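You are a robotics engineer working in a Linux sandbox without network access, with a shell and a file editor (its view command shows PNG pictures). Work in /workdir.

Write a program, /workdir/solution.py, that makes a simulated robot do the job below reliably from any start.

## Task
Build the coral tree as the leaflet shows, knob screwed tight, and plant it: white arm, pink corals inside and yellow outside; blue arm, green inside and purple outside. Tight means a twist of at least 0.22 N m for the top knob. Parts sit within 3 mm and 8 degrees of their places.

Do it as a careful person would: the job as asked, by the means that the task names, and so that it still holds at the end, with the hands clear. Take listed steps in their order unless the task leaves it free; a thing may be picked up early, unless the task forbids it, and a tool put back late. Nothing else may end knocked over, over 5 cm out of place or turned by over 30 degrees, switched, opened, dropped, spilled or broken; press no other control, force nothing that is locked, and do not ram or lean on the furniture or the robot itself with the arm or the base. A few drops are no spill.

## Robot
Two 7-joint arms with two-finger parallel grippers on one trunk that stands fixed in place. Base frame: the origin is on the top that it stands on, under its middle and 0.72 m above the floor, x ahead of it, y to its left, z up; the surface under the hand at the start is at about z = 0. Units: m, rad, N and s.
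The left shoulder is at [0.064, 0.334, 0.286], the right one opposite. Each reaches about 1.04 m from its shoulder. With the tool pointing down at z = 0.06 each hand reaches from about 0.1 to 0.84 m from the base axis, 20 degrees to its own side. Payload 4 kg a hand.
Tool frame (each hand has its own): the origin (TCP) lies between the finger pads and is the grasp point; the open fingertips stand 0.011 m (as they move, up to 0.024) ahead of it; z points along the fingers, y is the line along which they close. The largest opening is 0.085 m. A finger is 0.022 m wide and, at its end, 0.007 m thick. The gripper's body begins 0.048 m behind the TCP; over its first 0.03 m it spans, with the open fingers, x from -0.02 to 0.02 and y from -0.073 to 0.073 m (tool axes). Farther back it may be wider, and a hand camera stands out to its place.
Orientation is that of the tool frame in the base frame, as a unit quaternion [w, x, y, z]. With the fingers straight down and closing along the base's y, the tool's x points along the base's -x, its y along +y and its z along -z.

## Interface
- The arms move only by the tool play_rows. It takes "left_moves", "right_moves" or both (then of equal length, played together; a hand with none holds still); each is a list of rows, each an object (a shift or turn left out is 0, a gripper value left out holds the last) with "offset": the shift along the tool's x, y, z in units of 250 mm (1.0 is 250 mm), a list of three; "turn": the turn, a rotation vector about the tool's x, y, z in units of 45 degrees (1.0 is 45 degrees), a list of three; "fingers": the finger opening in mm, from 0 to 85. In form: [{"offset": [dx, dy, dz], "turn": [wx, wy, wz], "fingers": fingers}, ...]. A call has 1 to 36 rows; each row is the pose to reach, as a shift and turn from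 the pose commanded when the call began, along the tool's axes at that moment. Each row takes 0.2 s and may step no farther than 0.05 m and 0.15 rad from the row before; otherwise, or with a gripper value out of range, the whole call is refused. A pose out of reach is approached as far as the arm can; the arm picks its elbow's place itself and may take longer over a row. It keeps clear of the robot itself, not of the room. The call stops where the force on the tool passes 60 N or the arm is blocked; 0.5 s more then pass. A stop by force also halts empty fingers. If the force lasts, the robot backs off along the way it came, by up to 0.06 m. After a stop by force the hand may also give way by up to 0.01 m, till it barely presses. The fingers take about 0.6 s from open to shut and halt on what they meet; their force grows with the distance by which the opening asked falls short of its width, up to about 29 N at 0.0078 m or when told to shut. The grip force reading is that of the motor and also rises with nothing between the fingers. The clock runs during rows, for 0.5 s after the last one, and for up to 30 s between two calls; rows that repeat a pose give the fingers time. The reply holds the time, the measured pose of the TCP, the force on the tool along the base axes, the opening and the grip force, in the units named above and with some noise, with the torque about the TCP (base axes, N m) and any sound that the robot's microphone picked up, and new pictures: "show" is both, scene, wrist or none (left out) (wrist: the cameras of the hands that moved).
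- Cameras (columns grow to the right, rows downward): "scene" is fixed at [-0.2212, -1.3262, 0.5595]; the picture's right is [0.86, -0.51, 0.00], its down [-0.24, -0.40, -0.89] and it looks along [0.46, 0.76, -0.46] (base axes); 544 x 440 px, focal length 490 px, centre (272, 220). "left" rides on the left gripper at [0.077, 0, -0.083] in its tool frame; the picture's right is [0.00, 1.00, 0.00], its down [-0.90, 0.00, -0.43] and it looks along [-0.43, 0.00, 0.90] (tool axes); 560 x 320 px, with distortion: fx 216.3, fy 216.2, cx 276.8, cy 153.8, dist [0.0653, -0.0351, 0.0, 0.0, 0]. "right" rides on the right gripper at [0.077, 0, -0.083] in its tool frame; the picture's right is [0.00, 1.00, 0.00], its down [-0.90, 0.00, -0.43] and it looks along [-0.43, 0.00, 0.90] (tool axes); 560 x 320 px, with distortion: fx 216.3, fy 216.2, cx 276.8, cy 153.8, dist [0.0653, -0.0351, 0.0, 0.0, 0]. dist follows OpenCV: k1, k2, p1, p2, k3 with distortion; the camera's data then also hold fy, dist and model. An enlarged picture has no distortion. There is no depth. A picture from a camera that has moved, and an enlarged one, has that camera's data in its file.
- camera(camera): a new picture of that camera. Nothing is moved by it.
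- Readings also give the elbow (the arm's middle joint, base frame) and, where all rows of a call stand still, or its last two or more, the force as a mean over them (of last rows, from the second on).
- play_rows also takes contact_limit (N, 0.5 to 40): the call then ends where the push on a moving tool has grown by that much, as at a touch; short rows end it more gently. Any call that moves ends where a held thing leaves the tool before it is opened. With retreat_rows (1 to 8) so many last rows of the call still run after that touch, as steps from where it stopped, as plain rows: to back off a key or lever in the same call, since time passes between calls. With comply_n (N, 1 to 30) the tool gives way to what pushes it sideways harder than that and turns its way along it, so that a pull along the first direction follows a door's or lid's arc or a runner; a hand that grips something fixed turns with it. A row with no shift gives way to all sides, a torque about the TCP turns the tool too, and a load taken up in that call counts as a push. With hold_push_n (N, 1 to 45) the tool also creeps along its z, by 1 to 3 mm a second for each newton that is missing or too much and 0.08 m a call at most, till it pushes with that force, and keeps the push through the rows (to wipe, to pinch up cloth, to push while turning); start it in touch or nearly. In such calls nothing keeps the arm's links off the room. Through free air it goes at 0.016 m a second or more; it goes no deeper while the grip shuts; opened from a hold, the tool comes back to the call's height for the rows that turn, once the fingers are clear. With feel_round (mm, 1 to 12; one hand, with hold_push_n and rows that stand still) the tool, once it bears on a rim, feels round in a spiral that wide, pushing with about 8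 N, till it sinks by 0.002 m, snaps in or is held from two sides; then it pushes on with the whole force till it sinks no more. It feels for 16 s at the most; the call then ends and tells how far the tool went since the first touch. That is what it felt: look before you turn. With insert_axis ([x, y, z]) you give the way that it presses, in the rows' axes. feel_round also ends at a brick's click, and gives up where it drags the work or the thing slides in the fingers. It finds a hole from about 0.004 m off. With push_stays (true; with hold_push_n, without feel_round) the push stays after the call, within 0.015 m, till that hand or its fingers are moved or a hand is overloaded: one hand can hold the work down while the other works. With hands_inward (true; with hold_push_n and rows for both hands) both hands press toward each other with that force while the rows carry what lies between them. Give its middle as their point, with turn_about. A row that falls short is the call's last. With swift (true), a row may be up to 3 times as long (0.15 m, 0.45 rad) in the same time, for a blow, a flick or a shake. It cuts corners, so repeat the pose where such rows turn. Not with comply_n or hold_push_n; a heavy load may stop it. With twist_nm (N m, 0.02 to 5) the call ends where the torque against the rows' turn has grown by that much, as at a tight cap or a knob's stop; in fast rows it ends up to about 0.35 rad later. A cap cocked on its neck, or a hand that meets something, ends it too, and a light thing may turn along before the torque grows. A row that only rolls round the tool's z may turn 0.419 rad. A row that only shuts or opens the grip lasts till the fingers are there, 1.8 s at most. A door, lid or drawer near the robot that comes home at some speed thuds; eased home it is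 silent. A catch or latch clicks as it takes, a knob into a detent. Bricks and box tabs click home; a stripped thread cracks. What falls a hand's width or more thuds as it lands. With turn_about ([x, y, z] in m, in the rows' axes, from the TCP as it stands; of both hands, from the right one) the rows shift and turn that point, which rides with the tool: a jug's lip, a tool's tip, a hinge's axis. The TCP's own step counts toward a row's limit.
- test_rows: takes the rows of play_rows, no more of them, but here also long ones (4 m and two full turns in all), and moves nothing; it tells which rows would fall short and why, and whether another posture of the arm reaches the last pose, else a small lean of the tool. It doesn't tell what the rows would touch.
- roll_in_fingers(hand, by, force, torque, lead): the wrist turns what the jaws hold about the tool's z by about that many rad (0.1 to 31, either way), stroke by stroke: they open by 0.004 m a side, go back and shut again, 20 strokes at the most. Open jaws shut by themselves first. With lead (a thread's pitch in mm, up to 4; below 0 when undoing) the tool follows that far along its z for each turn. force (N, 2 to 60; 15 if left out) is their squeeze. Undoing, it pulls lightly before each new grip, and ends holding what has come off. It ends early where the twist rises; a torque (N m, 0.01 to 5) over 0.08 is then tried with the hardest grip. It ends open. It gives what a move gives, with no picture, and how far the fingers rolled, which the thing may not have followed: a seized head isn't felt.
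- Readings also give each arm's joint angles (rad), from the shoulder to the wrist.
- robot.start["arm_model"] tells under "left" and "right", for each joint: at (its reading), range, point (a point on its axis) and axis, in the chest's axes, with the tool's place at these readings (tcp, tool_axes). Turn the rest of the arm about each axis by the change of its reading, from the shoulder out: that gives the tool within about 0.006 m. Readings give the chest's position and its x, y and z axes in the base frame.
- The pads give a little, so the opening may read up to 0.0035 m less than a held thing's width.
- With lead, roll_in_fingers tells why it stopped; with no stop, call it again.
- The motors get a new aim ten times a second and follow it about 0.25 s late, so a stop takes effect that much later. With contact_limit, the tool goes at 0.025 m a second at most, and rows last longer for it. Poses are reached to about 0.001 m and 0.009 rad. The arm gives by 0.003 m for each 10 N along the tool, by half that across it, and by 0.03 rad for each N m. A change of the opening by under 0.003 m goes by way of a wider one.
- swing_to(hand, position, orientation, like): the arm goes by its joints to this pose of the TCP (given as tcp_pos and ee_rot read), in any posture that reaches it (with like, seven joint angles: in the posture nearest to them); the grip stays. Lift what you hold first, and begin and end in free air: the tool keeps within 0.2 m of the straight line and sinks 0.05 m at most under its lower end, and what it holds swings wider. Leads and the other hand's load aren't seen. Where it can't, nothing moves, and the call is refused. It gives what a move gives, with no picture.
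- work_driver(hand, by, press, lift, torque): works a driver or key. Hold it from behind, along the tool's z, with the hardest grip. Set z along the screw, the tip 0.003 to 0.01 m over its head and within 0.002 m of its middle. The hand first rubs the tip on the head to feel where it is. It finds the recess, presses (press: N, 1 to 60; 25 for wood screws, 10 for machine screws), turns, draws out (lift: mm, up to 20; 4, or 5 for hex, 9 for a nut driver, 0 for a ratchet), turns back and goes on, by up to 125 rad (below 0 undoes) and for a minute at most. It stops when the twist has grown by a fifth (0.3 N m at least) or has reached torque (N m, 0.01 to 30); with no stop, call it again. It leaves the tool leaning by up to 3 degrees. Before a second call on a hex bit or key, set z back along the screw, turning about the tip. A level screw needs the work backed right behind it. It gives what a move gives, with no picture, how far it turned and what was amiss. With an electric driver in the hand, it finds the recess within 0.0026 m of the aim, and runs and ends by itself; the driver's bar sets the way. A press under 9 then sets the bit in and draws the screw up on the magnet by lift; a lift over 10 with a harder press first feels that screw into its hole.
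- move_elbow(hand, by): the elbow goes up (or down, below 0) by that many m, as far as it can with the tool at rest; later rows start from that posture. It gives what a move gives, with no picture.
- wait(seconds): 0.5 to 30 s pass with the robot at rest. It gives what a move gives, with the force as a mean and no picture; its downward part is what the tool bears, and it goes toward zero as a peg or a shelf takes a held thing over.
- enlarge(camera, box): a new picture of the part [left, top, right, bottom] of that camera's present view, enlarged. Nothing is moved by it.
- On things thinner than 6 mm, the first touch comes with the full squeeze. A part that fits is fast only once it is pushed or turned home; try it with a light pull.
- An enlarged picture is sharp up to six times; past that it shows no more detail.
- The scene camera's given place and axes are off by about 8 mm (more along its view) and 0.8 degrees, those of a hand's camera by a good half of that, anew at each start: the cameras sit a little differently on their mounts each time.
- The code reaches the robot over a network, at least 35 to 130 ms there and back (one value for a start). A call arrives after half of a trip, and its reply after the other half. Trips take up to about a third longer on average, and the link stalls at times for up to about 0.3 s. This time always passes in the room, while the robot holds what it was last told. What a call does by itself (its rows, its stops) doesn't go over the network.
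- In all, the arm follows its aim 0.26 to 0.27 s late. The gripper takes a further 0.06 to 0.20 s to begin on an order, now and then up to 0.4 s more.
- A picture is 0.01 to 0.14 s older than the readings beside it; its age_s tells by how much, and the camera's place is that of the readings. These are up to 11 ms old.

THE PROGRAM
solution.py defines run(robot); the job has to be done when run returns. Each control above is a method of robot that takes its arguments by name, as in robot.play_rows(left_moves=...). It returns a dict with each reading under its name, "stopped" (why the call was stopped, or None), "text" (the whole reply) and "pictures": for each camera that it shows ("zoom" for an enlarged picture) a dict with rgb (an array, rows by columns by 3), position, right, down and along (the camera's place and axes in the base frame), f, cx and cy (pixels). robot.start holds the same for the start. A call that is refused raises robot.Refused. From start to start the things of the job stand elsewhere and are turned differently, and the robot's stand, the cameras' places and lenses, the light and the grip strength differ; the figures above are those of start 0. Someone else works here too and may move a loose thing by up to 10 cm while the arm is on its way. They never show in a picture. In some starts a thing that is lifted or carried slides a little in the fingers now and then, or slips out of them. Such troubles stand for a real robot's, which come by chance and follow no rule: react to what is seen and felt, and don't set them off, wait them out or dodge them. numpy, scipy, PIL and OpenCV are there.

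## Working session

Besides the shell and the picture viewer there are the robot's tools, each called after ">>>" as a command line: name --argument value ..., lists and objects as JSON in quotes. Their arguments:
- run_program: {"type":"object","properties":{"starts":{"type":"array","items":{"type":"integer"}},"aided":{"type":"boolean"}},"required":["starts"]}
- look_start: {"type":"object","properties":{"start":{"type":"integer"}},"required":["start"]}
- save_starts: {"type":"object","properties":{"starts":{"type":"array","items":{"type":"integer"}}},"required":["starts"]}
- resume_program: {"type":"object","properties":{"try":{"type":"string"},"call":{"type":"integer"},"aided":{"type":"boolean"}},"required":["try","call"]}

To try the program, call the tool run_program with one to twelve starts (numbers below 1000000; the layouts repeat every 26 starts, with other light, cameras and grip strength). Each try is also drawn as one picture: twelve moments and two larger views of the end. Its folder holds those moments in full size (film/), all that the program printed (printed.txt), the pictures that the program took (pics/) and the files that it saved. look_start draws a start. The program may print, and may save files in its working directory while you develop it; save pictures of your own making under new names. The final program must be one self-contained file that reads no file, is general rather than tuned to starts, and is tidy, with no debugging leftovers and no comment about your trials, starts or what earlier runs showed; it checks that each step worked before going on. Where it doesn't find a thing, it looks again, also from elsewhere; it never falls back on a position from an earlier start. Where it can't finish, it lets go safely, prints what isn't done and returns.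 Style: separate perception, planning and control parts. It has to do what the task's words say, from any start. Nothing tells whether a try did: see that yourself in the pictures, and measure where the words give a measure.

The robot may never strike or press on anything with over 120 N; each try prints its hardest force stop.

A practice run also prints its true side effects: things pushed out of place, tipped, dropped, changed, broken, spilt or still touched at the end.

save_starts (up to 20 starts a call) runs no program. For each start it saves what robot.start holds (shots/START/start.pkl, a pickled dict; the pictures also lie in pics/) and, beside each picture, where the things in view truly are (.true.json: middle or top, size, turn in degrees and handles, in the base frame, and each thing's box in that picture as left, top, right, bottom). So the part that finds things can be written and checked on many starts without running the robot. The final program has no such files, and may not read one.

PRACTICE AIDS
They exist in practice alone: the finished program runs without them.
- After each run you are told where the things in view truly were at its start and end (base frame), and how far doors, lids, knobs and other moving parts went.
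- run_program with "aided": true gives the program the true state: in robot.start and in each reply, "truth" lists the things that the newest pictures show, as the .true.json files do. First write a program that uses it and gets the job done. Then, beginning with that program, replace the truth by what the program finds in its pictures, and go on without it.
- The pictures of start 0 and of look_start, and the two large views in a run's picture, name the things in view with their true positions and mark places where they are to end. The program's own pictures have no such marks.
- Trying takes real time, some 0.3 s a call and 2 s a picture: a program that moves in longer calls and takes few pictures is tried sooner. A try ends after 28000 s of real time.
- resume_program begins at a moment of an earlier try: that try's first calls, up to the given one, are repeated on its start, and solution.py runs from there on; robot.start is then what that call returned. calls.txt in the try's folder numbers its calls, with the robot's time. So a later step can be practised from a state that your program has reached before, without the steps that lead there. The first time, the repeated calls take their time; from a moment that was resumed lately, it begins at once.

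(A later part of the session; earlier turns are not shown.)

View /workdir/tmp/a.png

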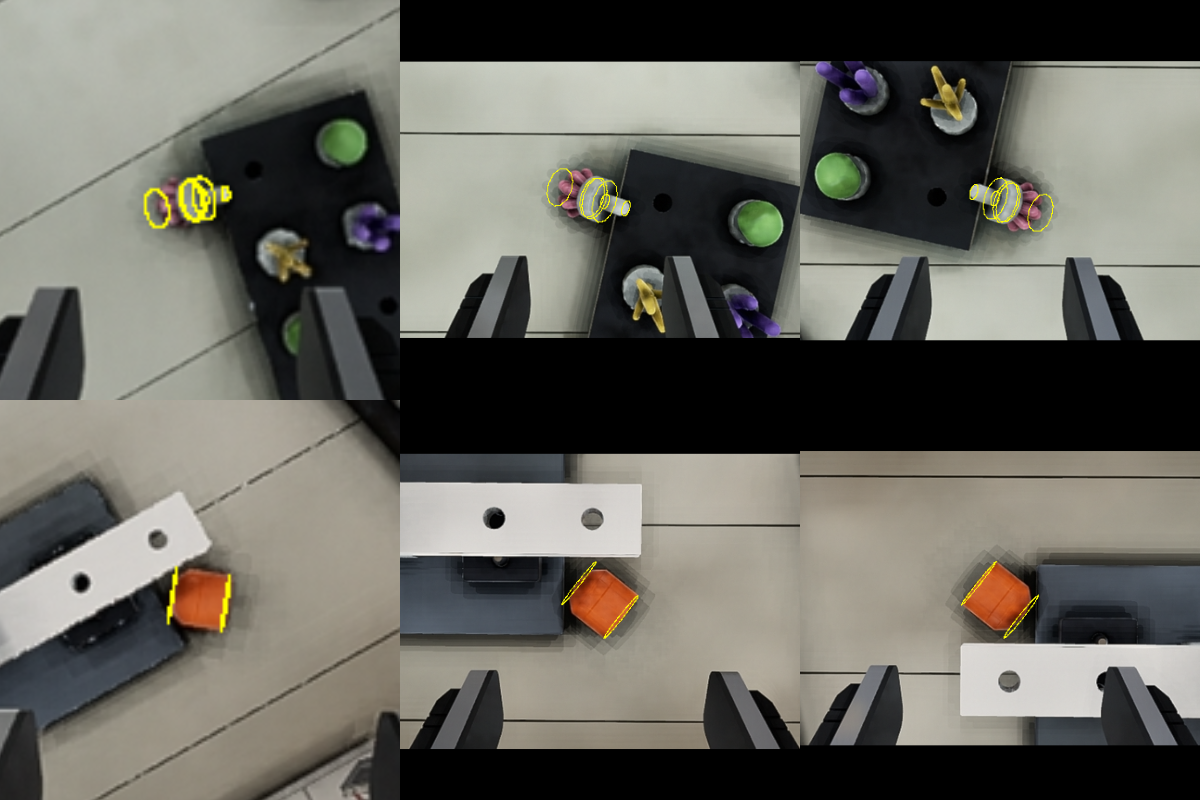

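```bash
cd /workdir && wc -l src/*.py && cat src/5_planning.py
```

```text
   177 src/1_geometry.py
   235 src/2_kit.py
   455 src/3_perception.py
   317 src/4_scene.py
   483 src/5_planning.py
   203 src/6_control.py
   332 src/7_job.py
  2202 total

# ======================================================================================
# Planning
# ======================================================================================

AMPLE = 0.015       # more clearance than this counts for nothing
RELEASE = 0.012     # the fingers open by this much to let go
EASY = 3.5          # a plan that costs less than this is taken without a look at roundabout ones
TILTS = (0, 12, -12, 22, -22, 30, -30, 38, -38, 48, -48, -53, 62, 70, 90, -90)
UPWARD = np.vstack([Z, ring(0.6, 0.8, corners=8), ring(0.98, 0.2, corners=8)])


@dataclass(eq=False)
class Grip:
    tool: np.ndarray        # in the frame of the thing
    width: float
    cost: float
    is_rough: bool = False  # then the thing may turn as the fingers close

    @property
    def least_width(self):
        return 0.006 if self.is_rough else self.width - 0.0035


@dataclass(eq=False)
class Seat:
    """Where a thing is to go: it fits there in that many turns about z, and sinks by `depth` on the way."""
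    place: np.ndarray       # in the frame of the base, if there is one
    turns: int
    depth: float = 0.0
    base: Thing = None
    rest: np.ndarray = field(default_factory=lambda: np.eye(4))

    @property
    def pose(self):
        return self.base.pose @ self.place if self.base else self.place

    @property
    def ways(self):
        return [turn(Z * 2 * np.pi * k / self.turns) @ self.rest for k in range(self.turns)]


@dataclass(eq=False)
class Pick:
    grasp: np.ndarray
    hover: np.ndarray
    opening: float
    cost: float


@dataclass(eq=False)
class Transfer:
    arm: "Arm"
    thing: Thing
    grip: Grip
    pick: Pick
    seat: Seat
    turned: np.ndarray      # the thing's pose in the frame of the seat
    cost: float             # with that of the transfers that have to follow

    @property
    def outcome(self):
        return {self.thing: self.seat.pose @ self.turned}


@lru_cache(None)
def grips(kind):
    """The ways to hold the kind's body between the pads, best first."""
    found = []
    for yaw in np.arange(0, 360, 15 if kind.is_round else 90):
        length, width = kind.size[:2] if yaw % 180 == 0 else kind.size[1::-1]
        if width > 0.065:
            continue
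        pad = np.array(list(itertools.product(np.linspace(-0.011, 0.011, 23), [0], np.linspace(-0.036, 0, 37))))
        for tilt in TILTS:
            axes = pointing_down(0, tilt * DEGREE)
            points = apply(axes, pad + Z * fingertip(width))
            height = kind.grip_floor - points[:, 2].min()
            middle = points[points[:, 2] + height < kind.size[2], 0].mean()
            offsets = (0, 0.03, -0.03, 0.045, -0.045, 0.065, -0.065) if length > 0.1 else (0,)
            if abs(tilt) > 45:      # fit for a thing on its side: the fingertips stay clear of what it lies on
                middle -= math.copysign(max(0, (np.sign(tilt) * (middle - points[:, 0])).max() + 0.0025 - length / 2), tilt)
            for offset in offsets:
                cost = min(abs(tilt) / (60 if kind.size[2] > 0.03 else 32), 2) ** 2 + (5 * offset / length) ** 2
                cost += 0.3 * (kind.peg and tilt > 0)       # the coral then hides its hole from the camera
                found.append(Grip(turn(Z * yaw * DEGREE) @ shift(offset - middle, 0, height) @ axes, width, cost))
    return sorted(found, key=lambda grip: grip.cost)


def rough_grips(thing):
    """Grips in any turn, square or askew. They serve only to get a thing out of a tight place."""
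    points = apply(thing.pose, thing.kind.corners)
    middle = points.mean(0)
    for tilt, yaw in itertools.product(np.array([0, 25, -25, 45, -45, 60]) * DEGREE, np.arange(0, 360, 15) * DEGREE):
        tool = frame(middle) @ pointing_down(yaw, tilt)
        across = (points - middle) @ tool[:3, 1]
        past_middle = (middle[2] - thing.solids[0].low[2] - 0.003 - 0.011 * abs(math.sin(tilt))) / math.cos(tilt)
        tool = tool @ shift(0, (across.min() + across.max()) / 2, past_middle - fingertip(thing.kind.size[1]))
        if np.ptp(across) < 0.072:
            yield Grip(inverse(thing.pose) @ tool, np.ptp(across), 6 + 2 * tilt ** 2, is_rough=True)


def grips_from_above(thing, may_be_rough):
    """Those grips that have the fingers point downward and close on the level, best first."""
    exact = [grip for grip in grips(thing.kind)
             if thing.pose[2] @ grip.tool[:, 2] < -0.25 and abs(thing.pose[2] @ grip.tool[:, 1]) < 0.2]
    return exact + list(rough_grips(thing) if may_be_rough else ())


def sphere_cloud(solids, margin):
    return np.vstack([solid.spheres() for solid in solids]) + (0, 0, 0, margin)


@lru_cache(None)
def hand_spheres(millimetres):
    return [sphere_cloud(solids, margin)
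            for solids, margin in zip(hand_shape(millimetres / 1000), (0.0005, 0.003, 0.007))]


@lru_cache(None)
def load_spheres(kind):
    return sphere_cloud(kind.solids, 0.0)


class Room:
    """Solids to keep clear of. As much as `leeway` of the usual margins may be used up."""

    def __init__(self, solids, leeway):
        self.planes = np.array([solid.planes for solid in solids]).reshape(-1, 10, 4)
        self.low = np.array([solid.low for solid in solids]).reshape(-1, 3)
        self.high = np.array([solid.high for solid in solids]).reshape(-1, 3)
        self.leeway = leeway

    def slack(self, spheres, pose=np.eye(4), margin=0.0):
        """The least gap, beyond the margin, between these spheres and the solids."""
        centres = apply(pose, spheres[:, :3]).astype(np.float32)
        reach = spheres[:, 3].max() + margin + AMPLE
        near = self.planes[((self.low < centres.max(0) + reach) & (self.high > centres.min(0) - reach)).all(1)]
        if not len(near):
            return AMPLE
        return min(AMPLE, ((near[..., :3] @ centres.T + near[..., 3:]).max(1) - spheres[:, 3]).min() - margin + self.leeway)

    def hand_cost(self, poses, opening, margin=0.0):
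        """A cost that rises as the hand comes near anything on its way through the poses; endless if it touches."""
        fingers, *others = hand_spheres(round(opening * 1000))
        least = AMPLE
        for pose in poses:
            least = min([least] + [self.slack(spheres, pose, margin) for spheres in others])
            if least < 0 or self.slack(fingers, pose, margin) < 0:
                return math.inf
        return (1 - least / AMPLE) ** 2

    def load_passes(self, kind, poses, margin):
        return all(self.slack(load_spheres(kind), pose, margin) >= 0 for pose in poses)

    def links_pass(self, kinematics, joints):
        elbow, wrist, tool = kinematics.forward(joints)
        centres = np.vstack([np.linspace(elbow, wrist, 9), np.linspace(wrist, apply(tool, -0.19 * Z), 4)])
        return self.slack(np.insert(centres, 3, 0.06, axis=1)) >= 0


def reach_cost(kinematics, poses):
    """The worst strain on the joints on the way through the poses."""
    worst, joints = 0.0, None
    for pose in poses:
        before, joints = joints, kinematics.solve(pose, joints)
        worst = max(worst, kinematics.strain(joints))
        if worst == math.inf:
            break
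        if before is not None and abs(joints - before).max() > 0.3:
            worst = math.inf if abs(joints - before).max() > 2 else max(worst, 2.0)
    return worst


def way_cost(arm, room, poses, opening):
    """The cost of a straight way that leads from free air in to the work."""
    cost = reach_cost(arm.kinematics, poses)
    if cost < math.inf:
        cost += room.hand_cost(poses[::-1], opening)
    if cost < math.inf and room.links_pass(arm.kinematics, arm.kinematics.solve(poses[-1])):
        return cost
    return math.inf


def bends(poses):
    """The first and the last of these evenly spaced poses, and those at which their way bends."""
    return [pose for k, pose in enumerate(poses)
            if k in (0, len(poses) - 1) or not np.allclose(poses[k - 1] + poses[k + 1], 2 * pose)]


def stages(kinematics, first, last):
    """Postures that divide a swing. The robot would take a way of its own for one that strays or sinks far."""
    way = np.array([kinematics.forward(joints)[2][:3, 3] for joints in np.linspace(first, last, 9)])
    stray = np.linalg.norm(way - np.linspace(way[0], way[-1], 9), axis=1).max()
    if stray < 0.15 and way[:, 2].min() > way[[0, -1], 2].min() - 0.03:
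        return [np.array(last)]
    middle = np.add(first, last) / 2
    return stages(kinematics, first, middle) + stages(kinematics, middle, last)


def joint_travel(a, b):
    return float(abs(a - b) @ (0.1, 0.1, 0.0, 0.1, 0.05, 0.05, 0.05))


def above_seat(pose, seat):
    return shift(z=max(seat.depth + 0.035, 0.06)) @ pose


class Planner:
    def __init__(self, scene, arms):
        self.scene, self.arms = scene, arms
        self.failed = []        # transfers that went wrong; grips like theirs are shunned
        self.leeway = 0.0       # raised for a transfer that cannot be made with the usual margins

    def room(self, arm, without=()):
        """What this arm has to keep clear of while the other one is parked."""
        solids = self.scene.obstacles(without) + [arm.kinematics.column]
        for other in self.arms:
            if other is not arm:
                pose = self.parking_pose(other)
                solids += other.kinematics.links(other.kinematics.solve(pose)) + [cylinder(0.2, -0.18, 0.02).moved(pose)]
        return Room(solids, self.leeway)

    @staticmethod
    def parking_pose(arm):
        x, y, _ = arm.kinematics.shoulder
        return on_table(x, y, math.copysign(65 * DEGREE, y)) @ shift(0.28, 0, 0.45) @ pointing_down(np.pi)

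    def pick(self, arm, room, thing, grip):
        """The best way in to take the thing with this grip, or None."""
        pose, grasp = thing.pose, thing.pose @ grip.tool
        if arm.kinematics.strain(arm.kinematics.solve(grasp)) == math.inf:
            return None
        ways = [(Z, 0.0)] + [(-grasp[:3, 2], 0.5)] * bool(grasp[2, 2] > -0.97 and not thing.base)
        for (away, way_price), (gap, gap_price) in itertools.product(ways, ((0.011, 0.0), (0.007, 0.3), (0.004, 1.0))):
            hover = frame(0.08 * away) @ grasp
            way, opening = straight(hover, grasp), min(grip.width + 2 * gap, WIDE_OPEN)
            cost = way_cost(arm, room, way, opening)
            if cost < math.inf:
                cost += room.hand_cost([grasp], grip.width) + min(room.hand_cost([shift(z=0.06) @ hover], opening), 1.5)
            if cost < math.inf and room.load_passes(
                    thing.kind, [frame(p[:3, 3] - grasp[:3, 3]) @ pose for p in way[:-1]], -0.006):
                cost += sum(max(0, 2.5 - 4 * angle(grasp, plan.pick.grasp @ turn(Z * by))) for by in (0, np.pi)
                            for plan in self.failed if plan.thing is thing and distance(grasp, plan.pick.grasp) < 0.02)
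                return Pick(grasp, hover, opening, cost + way_price + gap_price)
        return None

    def adjusted_pick(self, plan):
        """The plan's pick for the thing as a close look has shown it, which allows for smaller margins; or None."""
        self.leeway += 0.001
        return self.pick(plan.arm, self.room(plan.arm, [plan.thing]), plan.thing, plan.grip)

    def can_pick(self, thing):
        rooms = {arm: self.room(arm, [thing]) for arm in self.arms}
        choice = grips_from_above(thing, may_be_rough=True)
        return any(self.pick(arm, rooms[arm], thing, grip) for grip in choice for arm in self.arms)

    def put_cost(self, arm, room, tool, grip, seat):
        if arm.kinematics.strain(arm.kinematics.solve(tool)) == math.inf:
            return math.inf
        return way_cost(arm, room, straight(above_seat(tool, seat), tool), grip.width + RELEASE)

    def put(self, arm, seat):
        """The best turn in which the thing that the arm holds can be put into the seat, or None."""
        room, grip = self.room(arm), Grip(inverse(arm.in_hand), arm.opening, 0.0)
        best, limit = None, math.inf
        for turned in seat.ways:
            tool = seat.pose @ turned @ grip.tool
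            cost = self.put_cost(arm, room, tool, grip, seat)
            if cost < limit:
                cost += 2 * joint_travel(arm.joints, arm.kinematics.solve(tool))
            if cost < limit:
                best, limit = turned, cost
        return best

    def transfer(self, thing, seat, limit=math.inf):
        """The best way to bring the thing to the seat with one grip, or None if none costs less than the limit."""
        stays_as_it_lies = seat.base is None and thing.is_toppled == (seat.rest[2, 2] < 0.7)
        best, choice = None, grips_from_above(thing, may_be_rough=stays_as_it_lies)
        for arm in sorted(self.arms, key=lambda a: a.price):
            room, known = self.room(arm, [thing]), {}
            for grip in choice:
                if arm.price + grip.cost >= limit:
                    break
                if thing.kind is KNOB and seat.base and grip.tool[2, 2] > -0.999:
                    continue
                puts = []
                for turned in seat.ways:
                    tool = seat.pose @ turned @ grip.tool
                    key = (tool + 2).round(4).tobytes()
                    if key not in known:
                        known[key] = self.put_cost(arm, room, tool, grip, seat), arm.kinematics.solve(tool)
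                    if arm.price + grip.cost + known[key][0] < limit:
                        puts.append((turned, *known[key]))
                pick = puts and self.pick(arm, room, thing, grip)
                if not pick:
                    continue
                at_pick = arm.kinematics.solve(pick.hover)
                for turned, put_cost, at_put in puts:
                    cost = (arm.price + grip.cost + pick.cost + put_cost
                            + joint_travel(arm.joints, at_pick) + joint_travel(at_pick, at_put))
                    if cost < limit:
                        best, limit = Transfer(arm, thing, grip, pick, seat, turned, cost), cost
        return best

    def via_free_place(self, thing, then, limit, later=None):
        """The best transfer of the thing to a free place, given the plan that `then(limit)` makes afterwards.

        `later` tells where other things will be by that time.
        """
        best, later = None, later or {}
        for stop in self.free_places(thing, later)[:14] if self.can_pick(thing) else ():
            first = self.transfer(thing, stop, limit - 0.5)
            if first:
                with self.scene.supposing({**later, **first.outcome}):
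                    second = then(limit - 0.5 - first.cost)
                if second:
                    first.cost += second.cost + 0.5
                    best, limit = first, first.cost - 0.3
        return best

    def relay(self, thing, seat, limit=math.inf, later=None):
        """The first of two transfers that bring the thing to the seat, or None."""
        return self.via_free_place(thing, lambda rest: self.transfer(thing, seat, rest), limit, later)

    def make_way(self, thing, seat, limit=math.inf):
        """A transfer of another part that stands in the way, or None."""
        def then(rest):
            return self.transfer(thing, seat, rest) or (rest == math.inf and self.relay(thing, seat))

        def nearness(other):
            return min(distance(other.pose, thing.pose), distance(other.pose, seat.pose))

        parts = [other for other in self.scene.standing([thing]) if other.state == "loose" and other.kind not in (STAND, TRAY)]
        for other in sorted(parts, key=nearness)[:4]:
            with self.scene.supposing({other: shift(z=-1)}):
                helps = then(limit - 1)
            plan = helps and self.via_free_place(other, then, limit)
            if plan:
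                return plan
        return None

    def next_transfer(self, things, seat):
        """The first transfer of the best way to get one of the things to the seat, or None."""
        best = None
        for way in (self.transfer, self.relay, self.make_way):
            for thing in things:
                best = way(thing, seat, best.cost if best else math.inf) or best
            if best and best.cost < EASY:
                break
        return best

    def seat(self, step):
        base = self.scene.all(step.base)[0]
        return Seat(step.seat, step.kind.fits or 24, step.depth, base)

    def open_steps(self):
        """The steps that are still to be done, in their order."""
        return [step for step in STEPS if all(distance(thing.pose, self.seat(step).pose) > 0.02
                                              for thing in self.scene.all(step.kind, "fitted"))]

    def plan(self, step):
        """The next transfer toward getting this step done, or None."""
        for leeway in (0.0, 0.003):
            self.leeway = leeway
            plan = step.kind is WHITE_ARM and self.forestall([each for each in self.open_steps() if each.base is STAND])
            plan = plan or self.next_transfer(self.scene.all(step.kind, "loose"), self.seat(step))
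            if plan:
                return plan
        return None

    def forestall(self, steps):
        """A transfer that takes a part out of where the tree will close in on it during these steps, or None."""
        later = {}
        for step in steps:
            seat = self.seat(step)
            thing = next(thing for thing in self.scene.all(step.kind, "loose") if thing not in later)
            if any(solid.gap(thing.middle) < 0.15 for other in later for solid in Thing(other.kind, later[other]).solids):
                with self.scene.supposing(later):
                    plan = self.transfer(thing, seat, EASY) or self.next_transfer([thing], seat)
                early = (not plan or plan.cost > EASY) and self.relay(thing, seat, plan.cost - 0.5 if plan else math.inf, later)
                if early:
                    return early
            later[thing] = seat.pose
        return None

    def free_places(self, thing, later):
        """Seats for a short stop, those with most room and in easy reach first."""
        tray = self.scene.all(TRAY)[0]
        holes = [Seat(hole, 24, thing.kind.peg, tray) for hole in self.scene.free_holes(tray, thing) if thing.kind.peg]
        as_it_lies = frame(-thing.middle * (1, 1, 0) - Z * thing.solids[0].low[2]) @ thing.pose
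        ways_up = [np.eye(4)] * (not thing.kind.peg) + [as_it_lies] * thing.is_toppled
        ys = np.arange(self.scene.span[0] + 0.06, self.scene.span[1] - 0.1, 0.02)
        places = np.array(list(itertools.product(np.arange(0.1, 0.5, 0.02), ys, [0.0])))
        solids = self.scene.obstacles([thing])[1:] + self.scene.fixtures
        solids += [solid for other in later for solid in Thing(other.kind, later[other]).solids]
        room = np.min([solid.gap(places + Z * max(solid.low[2], 0)) for solid in solids], axis=0) - thing.kind.radius
        out = np.min([np.linalg.norm((places - arm.kinematics.shoulder)[:, :2], axis=1) for arm in self.arms], axis=0)
        merit = np.minimum(room, 0.05) + 0.5 * np.minimum(out, 0.3) - 0.03 * np.linalg.norm(places - thing.middle, axis=1)
        chosen = []
        for k in np.argsort(-merit):
            if room[k] > 0.012 and all(np.linalg.norm(places[k] - other) > 0.06 for other in chosen):
                chosen.append(places[k])
        return holes + [Seat(frame(place), 24, rest=rest) for place in chosen for rest in ways_up]

    @staticmethod
    def passage_cost(arm, room, poses, margin=0.0):
        """The cost of taking the hand, as it is and with its load, through these poses."""
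        if arm.load and not room.load_passes(arm.load.kind, [pose @ arm.in_hand for pose in poses], margin):
            return math.inf
        return room.hand_cost(poses, arm.opening, margin)

    def climbs(self, arm, room, pose, posture, floor):
        """Ways up from this pose to open air above the floor, each as its poses and the posture at its top."""
        def cost(way):
            after = frame(0.04 * way) @ rungs[-1]
            joints = arm.kinematics.solve(after, postures[-1])
            if joints is None or not room.links_pass(arm.kinematics, joints):
                return math.inf
            return (arm.kinematics.strain(joints) + 1.5 * (1 - way[2])
                    + min(self.passage_cost(arm, room, straight(rungs[-1], after)[1:]), 5)
                    + self.passage_cost(arm, room, straight(rungs[-1], after)[1:], -0.003)
                    + min(self.passage_cost(arm, room, [after], 0.015), 1))

        rungs, postures = [pose], [posture]
        while rungs[-1][2, 3] < 0.44 and len(rungs) < 14:
            way = Z if cost(Z) < 0.3 else min(UPWARD, key=cost)
            if cost(way) == math.inf:
                break
            rungs.append(frame(0.04 * way) @ rungs[-1])
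            postures.append(arm.kinematics.solve(rungs[-1], postures[-1]))
        return [(rungs[:k + 1], postures[k]) for k, rung in enumerate(rungs)
                if posture is not None and (rung[2, 3] > floor or rung is rungs[-1])]

    def route(self, arm, goal, floor=0.0):
        """The lowest clear way to the goal, or None: poses to climb, postures to swing and poses to sink through."""
        room, kinematics = self.room(arm), arm.kinematics

        @lru_cache(None)
        def is_clear(first, last):
            postures = np.linspace(first, last, 3 + int(abs(np.subtract(last, first)).max() / 0.06))[1:-1]
            return (self.passage_cost(arm, room, [kinematics.forward(joints)[2] for joints in postures], 0.018) < math.inf
                    and all(room.links_pass(kinematics, joints) for joints in postures[::2]))

        ends = [self.climbs(arm, room, *end, floor) for end in ((arm.pose, arm.joints), (goal, kinematics.solve(goal)))]
        pairs = sorted(itertools.product(*ends), key=lambda pair: sum(len(poses) for poses, _ in pair))
        aloft = kinematics.solve(shift(0.38, kinematics.shoulder[1], 0.45) @ pointing_down(np.pi))
        for rolls, ((up, first), (down, last)) in itertools.product(("on the way", "first", "last", "aloft"), pairs):
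            at = {"first": first, "last": last, "aloft": aloft}.get(rolls)
            between = [] if at is None else [(*at[:6], first[6]), (*at[:6], last[6])]
            postures = list(dict.fromkeys([tuple(first), *between, tuple(last)]))
            swings = list(zip(postures, postures[1:]))
            if all(is_clear(*swing) for swing in swings):
                return bends(up), [stage for swing in swings for stage in stages(kinematics, *swing)], bends(down)[::-1]
        return None

    def viewpoint(self, arm, point, away, facing=None, slant=0.0):
        """A pose from which the camera looks down on the point from that far, and its cost; or (None, inf).

        `facing` is the hand's preferred turn about the vertical, `slant` that of the line of sight from it.
        """
        room, solids = self.room(arm), self.scene.blockers()
        solids = [solid for solid in solids if solid.gap(point) > 0.01] + [a.kinematics.column for a in self.arms]
        sights = np.vstack([Z] + [ring(math.sin(a * DEGREE), math.cos(a * DEGREE), corners=8) for a in (14, 28, 42)])
        options = []
        for yaw, tilt in itertools.product(range(0, 360, 30), (25, 5)):
            axes = pointing_down(yaw * DEGREE, tilt * DEGREE)
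            askew = 0 if facing is None else 1 - math.cos(yaw * DEGREE - facing)
            for sight in sights:
                pose = frame(point + away * sight) @ axes @ frame(-CAMERA_MOUNT[:3, 3])
                x, y, z = apply(inverse(pose @ CAMERA_MOUNT), point)
                joints = arm.kinematics.solve(pose)
                strain = arm.kinematics.strain(joints)
                if strain < math.inf and abs(x) < 0.75 * z and -0.45 * z < y < 0.3 * z:
                    cost = 3 * (math.acos(sight[2]) - slant) ** 2 + 2 * (y / z) ** 2 + joint_travel(arm.joints, joints)
                    options.append((cost + strain + askew, pose, joints))
        for cost, pose, joints in sorted(options, key=lambda option: option[0]):
            eye = apply(pose, CAMERA_MOUNT[:3, 3])
            if (self.passage_cost(arm, room, [pose], 0.025) < math.inf and room.links_pass(arm.kinematics, joints)
                    and not hidden(eye, point[None], solids, 0.008)[0]):
                return pose, cost
        return None, math.inf
```

```bash
cd /workdir && cat src/7_job.py
```

```text
class Pilot:
    """Brings one arm at a time through free air to where it is needed; the other one waits out of the way."""

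    def __init__(self, planner):
        self.planner = planner

    def travel(self, arm, goal):
        for other in self.planner.arms:
            if other is not arm:
                self.park(other)
        arm.is_parked = False
        self.follow_route(arm, goal)

    def park(self, arm):
        if not arm.is_parked:
            self.follow_route(arm, self.planner.parking_pose(arm))
            arm.is_parked = True

    def follow_route(self, arm, goal):
        for floor in (0.25, 0.4) if self.planner.scene.lost() else (0.0, 0.2, 0.3, 0.4):
            route = self.planner.route(arm, goal, floor)
            if route is None:
                break
            up, postures, down = route
            for pose in up[1:]:
                arm.go(pose)
            if all(arm.swing_in_stages(arm.joints, posture) for posture in postures):
                for pose in down[1:]:
                    arm.go(pose)
                return
        raise Mishap("there is no clear way for the arm")


# ======================================================================================
# The job
# ======================================================================================

OTHERS = (WEIGHT, LONG_COLLAR, SHORT_COLLAR)
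SLANT = 42 * DEGREE     # of a view that is to show heights, or what lies under the tree


class Lookout:
    """Takes the cameras to where they can tell the scene what it lacks."""

    def __init__(self, planner, pilot):
        self.planner, self.pilot, self.scene, self.arms = planner, pilot, planner.scene, planner.arms

    def look_at(self, arm, point, away, radius, facing=None, slant=0.0):
        """A view from above of what lies within that radius of the point."""
        pose, _ = self.planner.viewpoint(arm, point, away, facing, slant)
        if pose is None:
            raise Mishap("there is no place to look from")
        self.pilot.travel(arm, pose)
        if arm.camera.gains is None:
            arm.photograph().balance()
        return arm.photograph(point + ring(radius, 0))

    def glance(self, point, away, radius, facing=None, slant=0.0):
        """Like look_at with the handier arm; gives a list, which is empty if no camera can get there."""
        costs = {arm: self.planner.viewpoint(arm, point, away, facing, slant)[1] + 2 * arm.price for arm in self.arms}
        for arm in sorted(costs, key=costs.get):
            if costs[arm] < math.inf:
                with suppress(Mishap):
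                    self.calibrate(arm)
                    return [self.look_at(arm, point, away, radius, facing, slant)]
        return []

    def inspect(self, point, radius, slant=0.0):
        """Close views, if it can be done with the hand turned both ways, so that errors cancel."""
        for away in (0.25, 0.45):
            for view in self.glance(point, away, radius, None, slant):
                return [view] + self.glance(point, away, radius, math.atan2(view.tool[1, 0], view.tool[0, 0]), slant)
        return []

    def calibrate(self, arm):
        """Calibrates the arm's camera, if that is still to be done, on the things that the other one has measured."""
        if arm.camera.is_calibrated:
            return
        near, far = sorted((thing.middle for thing in self.scene.things if thing.kind in (STAND, TRAY)),
                           key=lambda point: abs(point - arm.kinematics.shoulder)[1])
        shots = ((near, 0.26, 0.13, np.pi / 2), (near, 0.45, 0.3, np.pi), (near, 0.26, 0.13, -np.pi / 2),
                 ((near + far) / 2, 0.42, 0.3, 0), (far, 0.36, 0.16, None))
        views = [self.look_at(arm, point, away, radius, facing) for point, away, radius, facing in shots
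                 if self.planner.viewpoint(arm, point, away, facing)[0] is not None]
        arm.camera.is_calibrated = self.scene.calibrate(views, is_first=False)

    def find_stand(self, arm):
        """Looks along the table till the stand shows plainly. Gives the wide views of its surroundings."""
        for y in (-0.3, 0.1, -0.7, 0.4):
            views = [self.look_at(arm, np.array([0.26, y, 0]), 0.48, 0.35, 0)]
            glimpse = self.scene.plainest(views, STAND)
            if glimpse and glimpse.quality > 0.42:
                views += [self.look_at(arm, glimpse.pose[:3, 3] + aside * Y, 0.47, 0.26, np.pi) for aside in (-0.28, 0, 0.28)]
                seen = self.scene.plainest(views, STAND)
                if seen.quality > 0.56:
                    self.scene.things.append(Thing(STAND, seen.pose))
                    return views
        raise Mishap("the stand is not to be seen")

    def survey(self):
        """Finds the leaflet and all things of the kit, and calibrates the first camera."""
        scene, arm = self.scene, self.arms[0]
        for each in self.arms:
            each.move(shift(z=UNKNOWN_HEIGHT + 0.08 - each.pose[2, 3]) @ each.pose)
        views = self.find_stand(arm)
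        stand = scene.all(STAND)[0]
        scene.note_leaflet(views[-3:])
        scene.fence()
        views += [self.look_at(arm, stand.middle + 0.08 * Z, 0.23, 0.115, facing) for facing in (np.pi / 2, -np.pi / 2)]
        scene.calibrate(views)
        scene.note_leaflet(views[:-2])
        scene.discover(views[:-2], LANDMARKS)
        arm.camera.is_calibrated = scene.calibrate(views)
        scene.fence()
        scene.discover(views, OTHERS)
        for kind in LANDMARKS + OTHERS:
            while kind in scene.missing():
                scene.things.append(Thing(kind, self.hunt(kind, stand.middle, views)))
                scene.fence()
        views += self.review(scene.all(TRAY)[0])
        self.find_lost()
        scene.read_tray(views)

    def hunt(self, kind, around, views=(), is_anywhere=False):
        """The pose of a thing of this kind: looks in those views, around the point, and then all over the table."""
        ys = np.arange(-0.5, 0.6, 0.25) + self.scene.all(STAND)[0].middle[1]
        places = [(np.array([x, y, 0]), facing, 0.0) for y in ys for x, facing in ((0.12, 0), (0.38, np.pi))]
        places += [(around * (1, 1, 0), None, 0.0)] + [(around * (1, 1, 0), facing, SLANT) for facing in (1.5, -1.5)]
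        places.sort(key=lambda place: np.linalg.norm(place[0] - around) + 0.2 * place[2])
        tried = []
        for views in itertools.chain([views], (self.glance(point, 0.45, 0.24, *how) for point, *how in places)):
            for seen in self.scene.candidates(views, kind, is_anywhere)[:2]:
                middle = apply(seen.pose, kind.middle)
                if seen.quality > 0.3 and all(np.linalg.norm(middle - other) > 0.02 for other in tried):
                    tried.append(middle)
                    close = self.inspect(middle + Z * kind.corners[:, 2].max() / 2, kind.radius + 0.05)
                    for again in self.scene.candidates(close, kind, is_anywhere)[:1]:
                        if again.quality > (0.42 if seen.quality > 0.55 else 0.55):
                            return again.pose
        raise Mishap(f"the {kind.name} is not to be found")

    def trace(self, thing):
        """The pose of a lost thing. A part that was last above its seat has most likely slid down to it."""
        kind = thing.kind
        for base, place, _ in self.scene.seats(kind):
            seat = base.pose @ place
            *aside, above = (thing.pose - seat)[:3, 3]
            if math.hypot(*aside) < 0.01 and not kind.peg:
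                views = self.inspect(thing.middle - Z * above / 2, max(above, kind.radius) + 0.04, SLANT)
                seen = views and self.scene.sight_above(views, kind, seat, max(above, 0.001))
                if seen and seen.quality > 0.5:
                    return seen.pose
        return self.hunt(kind, thing.middle, is_anywhere=True)

    def find_lost(self):
        for thing in self.scene.lost():
            self.scene.settle(thing, self.trace(thing))

    def review(self, thing):
        """Looks from above whether the thing and those round it are where they should be. Gives the views."""
        top = np.r_[thing.root.middle[:2], max(solid.high[2] for solid in thing.root.solids)]
        views = self.inspect(top, 0.13)
        self.scene.review(views)
        return views


class Job:
    def __init__(self, robot):
        self.arms = [Arm(robot, side) for side in ("right", "left")]
        self.scene = Scene(TRUNK + [arm.kinematics.column for arm in self.arms])
        self.planner = Planner(self.scene, self.arms)
        self.pilot = Pilot(self.planner)
        self.lookout = Lookout(self.planner, self.pilot)
        self.is_tight = False

    def fetch(self, plan):
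        """Takes the thing and lifts it."""
        arm, thing, grip, scene = plan.arm, plan.thing, plan.grip, self.scene
        self.lookout.calibrate(arm)
        arm.set_fingers(plan.pick.opening)
        self.pilot.travel(arm, plan.pick.hover)
        views = [arm.photograph()]
        is_there = not scene.lacks(views, thing) if thing.kind.peg else scene.update(views, thing)
        pick = is_there and self.planner.adjusted_pick(plan)
        if not pick:
            raise Mishap(f"the {thing.kind.name} is not where it was")
        if pick.opening != plan.pick.opening:
            arm.set_fingers(pick.opening)
        arm.go(pick.hover)
        try:
            if arm.move(pick.grasp, CAREFUL, contact_limit=5):
                raise Mishap(f"the hand met something on its way to the {thing.kind.name}")
            if not (thing.kind.peg or scene.is_at_hand(arm.photograph(), thing)):
                raise Mishap(f"the {thing.kind.name} is not between the fingers")
            arm.set_fingers(0.0)
            if not grip.least_width < arm.opening < grip.width + 0.0035:
                raise Mishap(f"the fingers did not close on the {thing.kind.name}")
        except Mishap:
            arm.set_fingers(pick.opening)
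            arm.move(pick.hover, 0.1)
            raise
        in_hand = inverse(arm.pose) @ thing.pose
        arm.load, arm.grip, arm.in_hand = thing, grip, in_hand if grip.is_rough else between_pads(thing.kind, in_hand)
        thing.state, thing.base = "held", None
        arm.go(shift(z=0.02) @ pick.grasp, 0.05)
        arm.go(pick.hover)

    def check_aim(self, arm, seat):
        """Looks from above the seat at the load and the seat. Gives whether the seat is where it should be."""
        kind, view = arm.load.kind, arm.photograph()
        if kind in ARMS:
            seen = locate_held(view, kind, arm.in_hand)
            if seen.quality < 0.4:
                raise Mishap(f"the {kind.name} has shifted in the fingers")
            arm.in_hand = inverse(view.tool) @ seen.pose
        if seat.base is None:
            return True
        return self.scene.update_by_hole(view, seat.base, seat.place) if kind.peg else self.scene.follow(view, seat.base)

    def deliver(self, arm, seat, turned):
        """Brings the arm's load into the seat and lets go of it there."""
        thing = arm.load

        def goal():
            return seat.pose @ turned @ inverse(arm.in_hand)

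        for is_last in (seat.base is None, True):
            self.pilot.travel(arm, above_seat(goal(), seat))
            if self.check_aim(arm, seat) or is_last:
                arm.go(above_seat(goal(), seat))
                is_in, has_felt = arm.insert(goal(), seat.depth)
                if is_in:
                    break
                arm.rise(above_seat(goal(), seat)[2, 3] - arm.pose[2, 3])
            if is_last:
                raise Mishap(f"the {thing.kind.name} does not go into its place")
            self.lookout.review(seat.base)
            self.lookout.find_lost()
        thing.pose, thing.base, arm.load = seat.pose @ turned, seat.base, None
        thing.state = "loose" if seat.base is None or seat.base.kind is TRAY else "fitted"
        opening = arm.opening + RELEASE
        if thing.kind is KNOB and seat.base:
            self.is_tight = arm.screw_tight(1.5 * TIGHT)
        arm.set_fingers(opening)
        arm.rise(max(seat.depth + 0.035, 0.08))
        if seat.base and has_felt:
            self.lookout.review(seat.base)
        if arm.grip.is_rough or thing.is_toppled or not thing.stands:
            thing.lose()

    def set_aside(self, arm):
        """Puts down whatever the arm holds, at a free place if that can be done."""
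        for seat in self.planner.free_places(arm.load, {}) if arm.load else ():
            turned = self.planner.put(arm, seat)
            if turned is not None:
                with suppress(Mishap):
                    self.deliver(arm, seat, turned)
                break
        if arm.load:
            with suppress(Mishap):
                arm.put_down()

    def attempt(self, step):
        """Makes one transfer toward the step. After a mishap it frees the hand and looks how things stand."""
        self.lookout.find_lost()
        if step not in self.planner.open_steps():
            return
        plan = self.planner.plan(step)
        if not plan:
            for thing in self.scene.all(step.kind, "loose"):
                thing.lose()
            raise Mishap(f"no hand can bring the {step.kind.name} to its place")
        touched = [plan.thing]
        try:
            self.fetch(plan)
            touched.insert(0, plan.seat.base)
            self.deliver(plan.arm, plan.seat, plan.turned)
        except Mishap:
            self.planner.failed.append(plan)
            self.set_aside(plan.arm)
            for thing in touched:
                if thing and thing.stands:
                    self.lookout.review(thing)
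            raise

    def carry_out(self, step):
        """Does one step of the leaflet."""
        troubles = []
        for _ in range(12):
            try:
                self.attempt(step)
            except Mishap as mishap:
                troubles.append(str(mishap))
                if troubles.count(str(mishap)) > 4:
                    raise
                print(f"Trying again, as {mishap}.")
            if step not in self.planner.open_steps():
                return
        raise Mishap(f"the {step.kind.name} did not reach its place in many attempts")

    def build(self):
        self.lookout.survey()
        stand, tray = self.scene.all(STAND) + self.scene.all(TRAY)
        for _ in range(3):
            for step in self.planner.open_steps():
                self.carry_out(step)
                if step.kind is KNOB:
                    self.lookout.review(stand)
                    self.lookout.review(tray)
            self.lookout.review(stand)
            if not self.planner.open_steps():
                break

    def finish(self):
        """Takes the hands clear and tells what is left undone."""
        for arm in self.arms:
            with suppress(Mishap, arm.robot.Refused):
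                self.set_aside(arm)
                self.pilot.park(arm)
        left = [step.kind.name for step in self.planner.open_steps()] + ["tightening the knob"] * (not self.is_tight)
        print("Not done: " + ", ".join(left) + "." if left else "The coral tree is built, tight and planted.")


def run(robot):
    job = Job(robot)
    try:
        job.build()
    except Exception as reason:
        print(f"Giving up, as {reason}.")
    job.finish()
```

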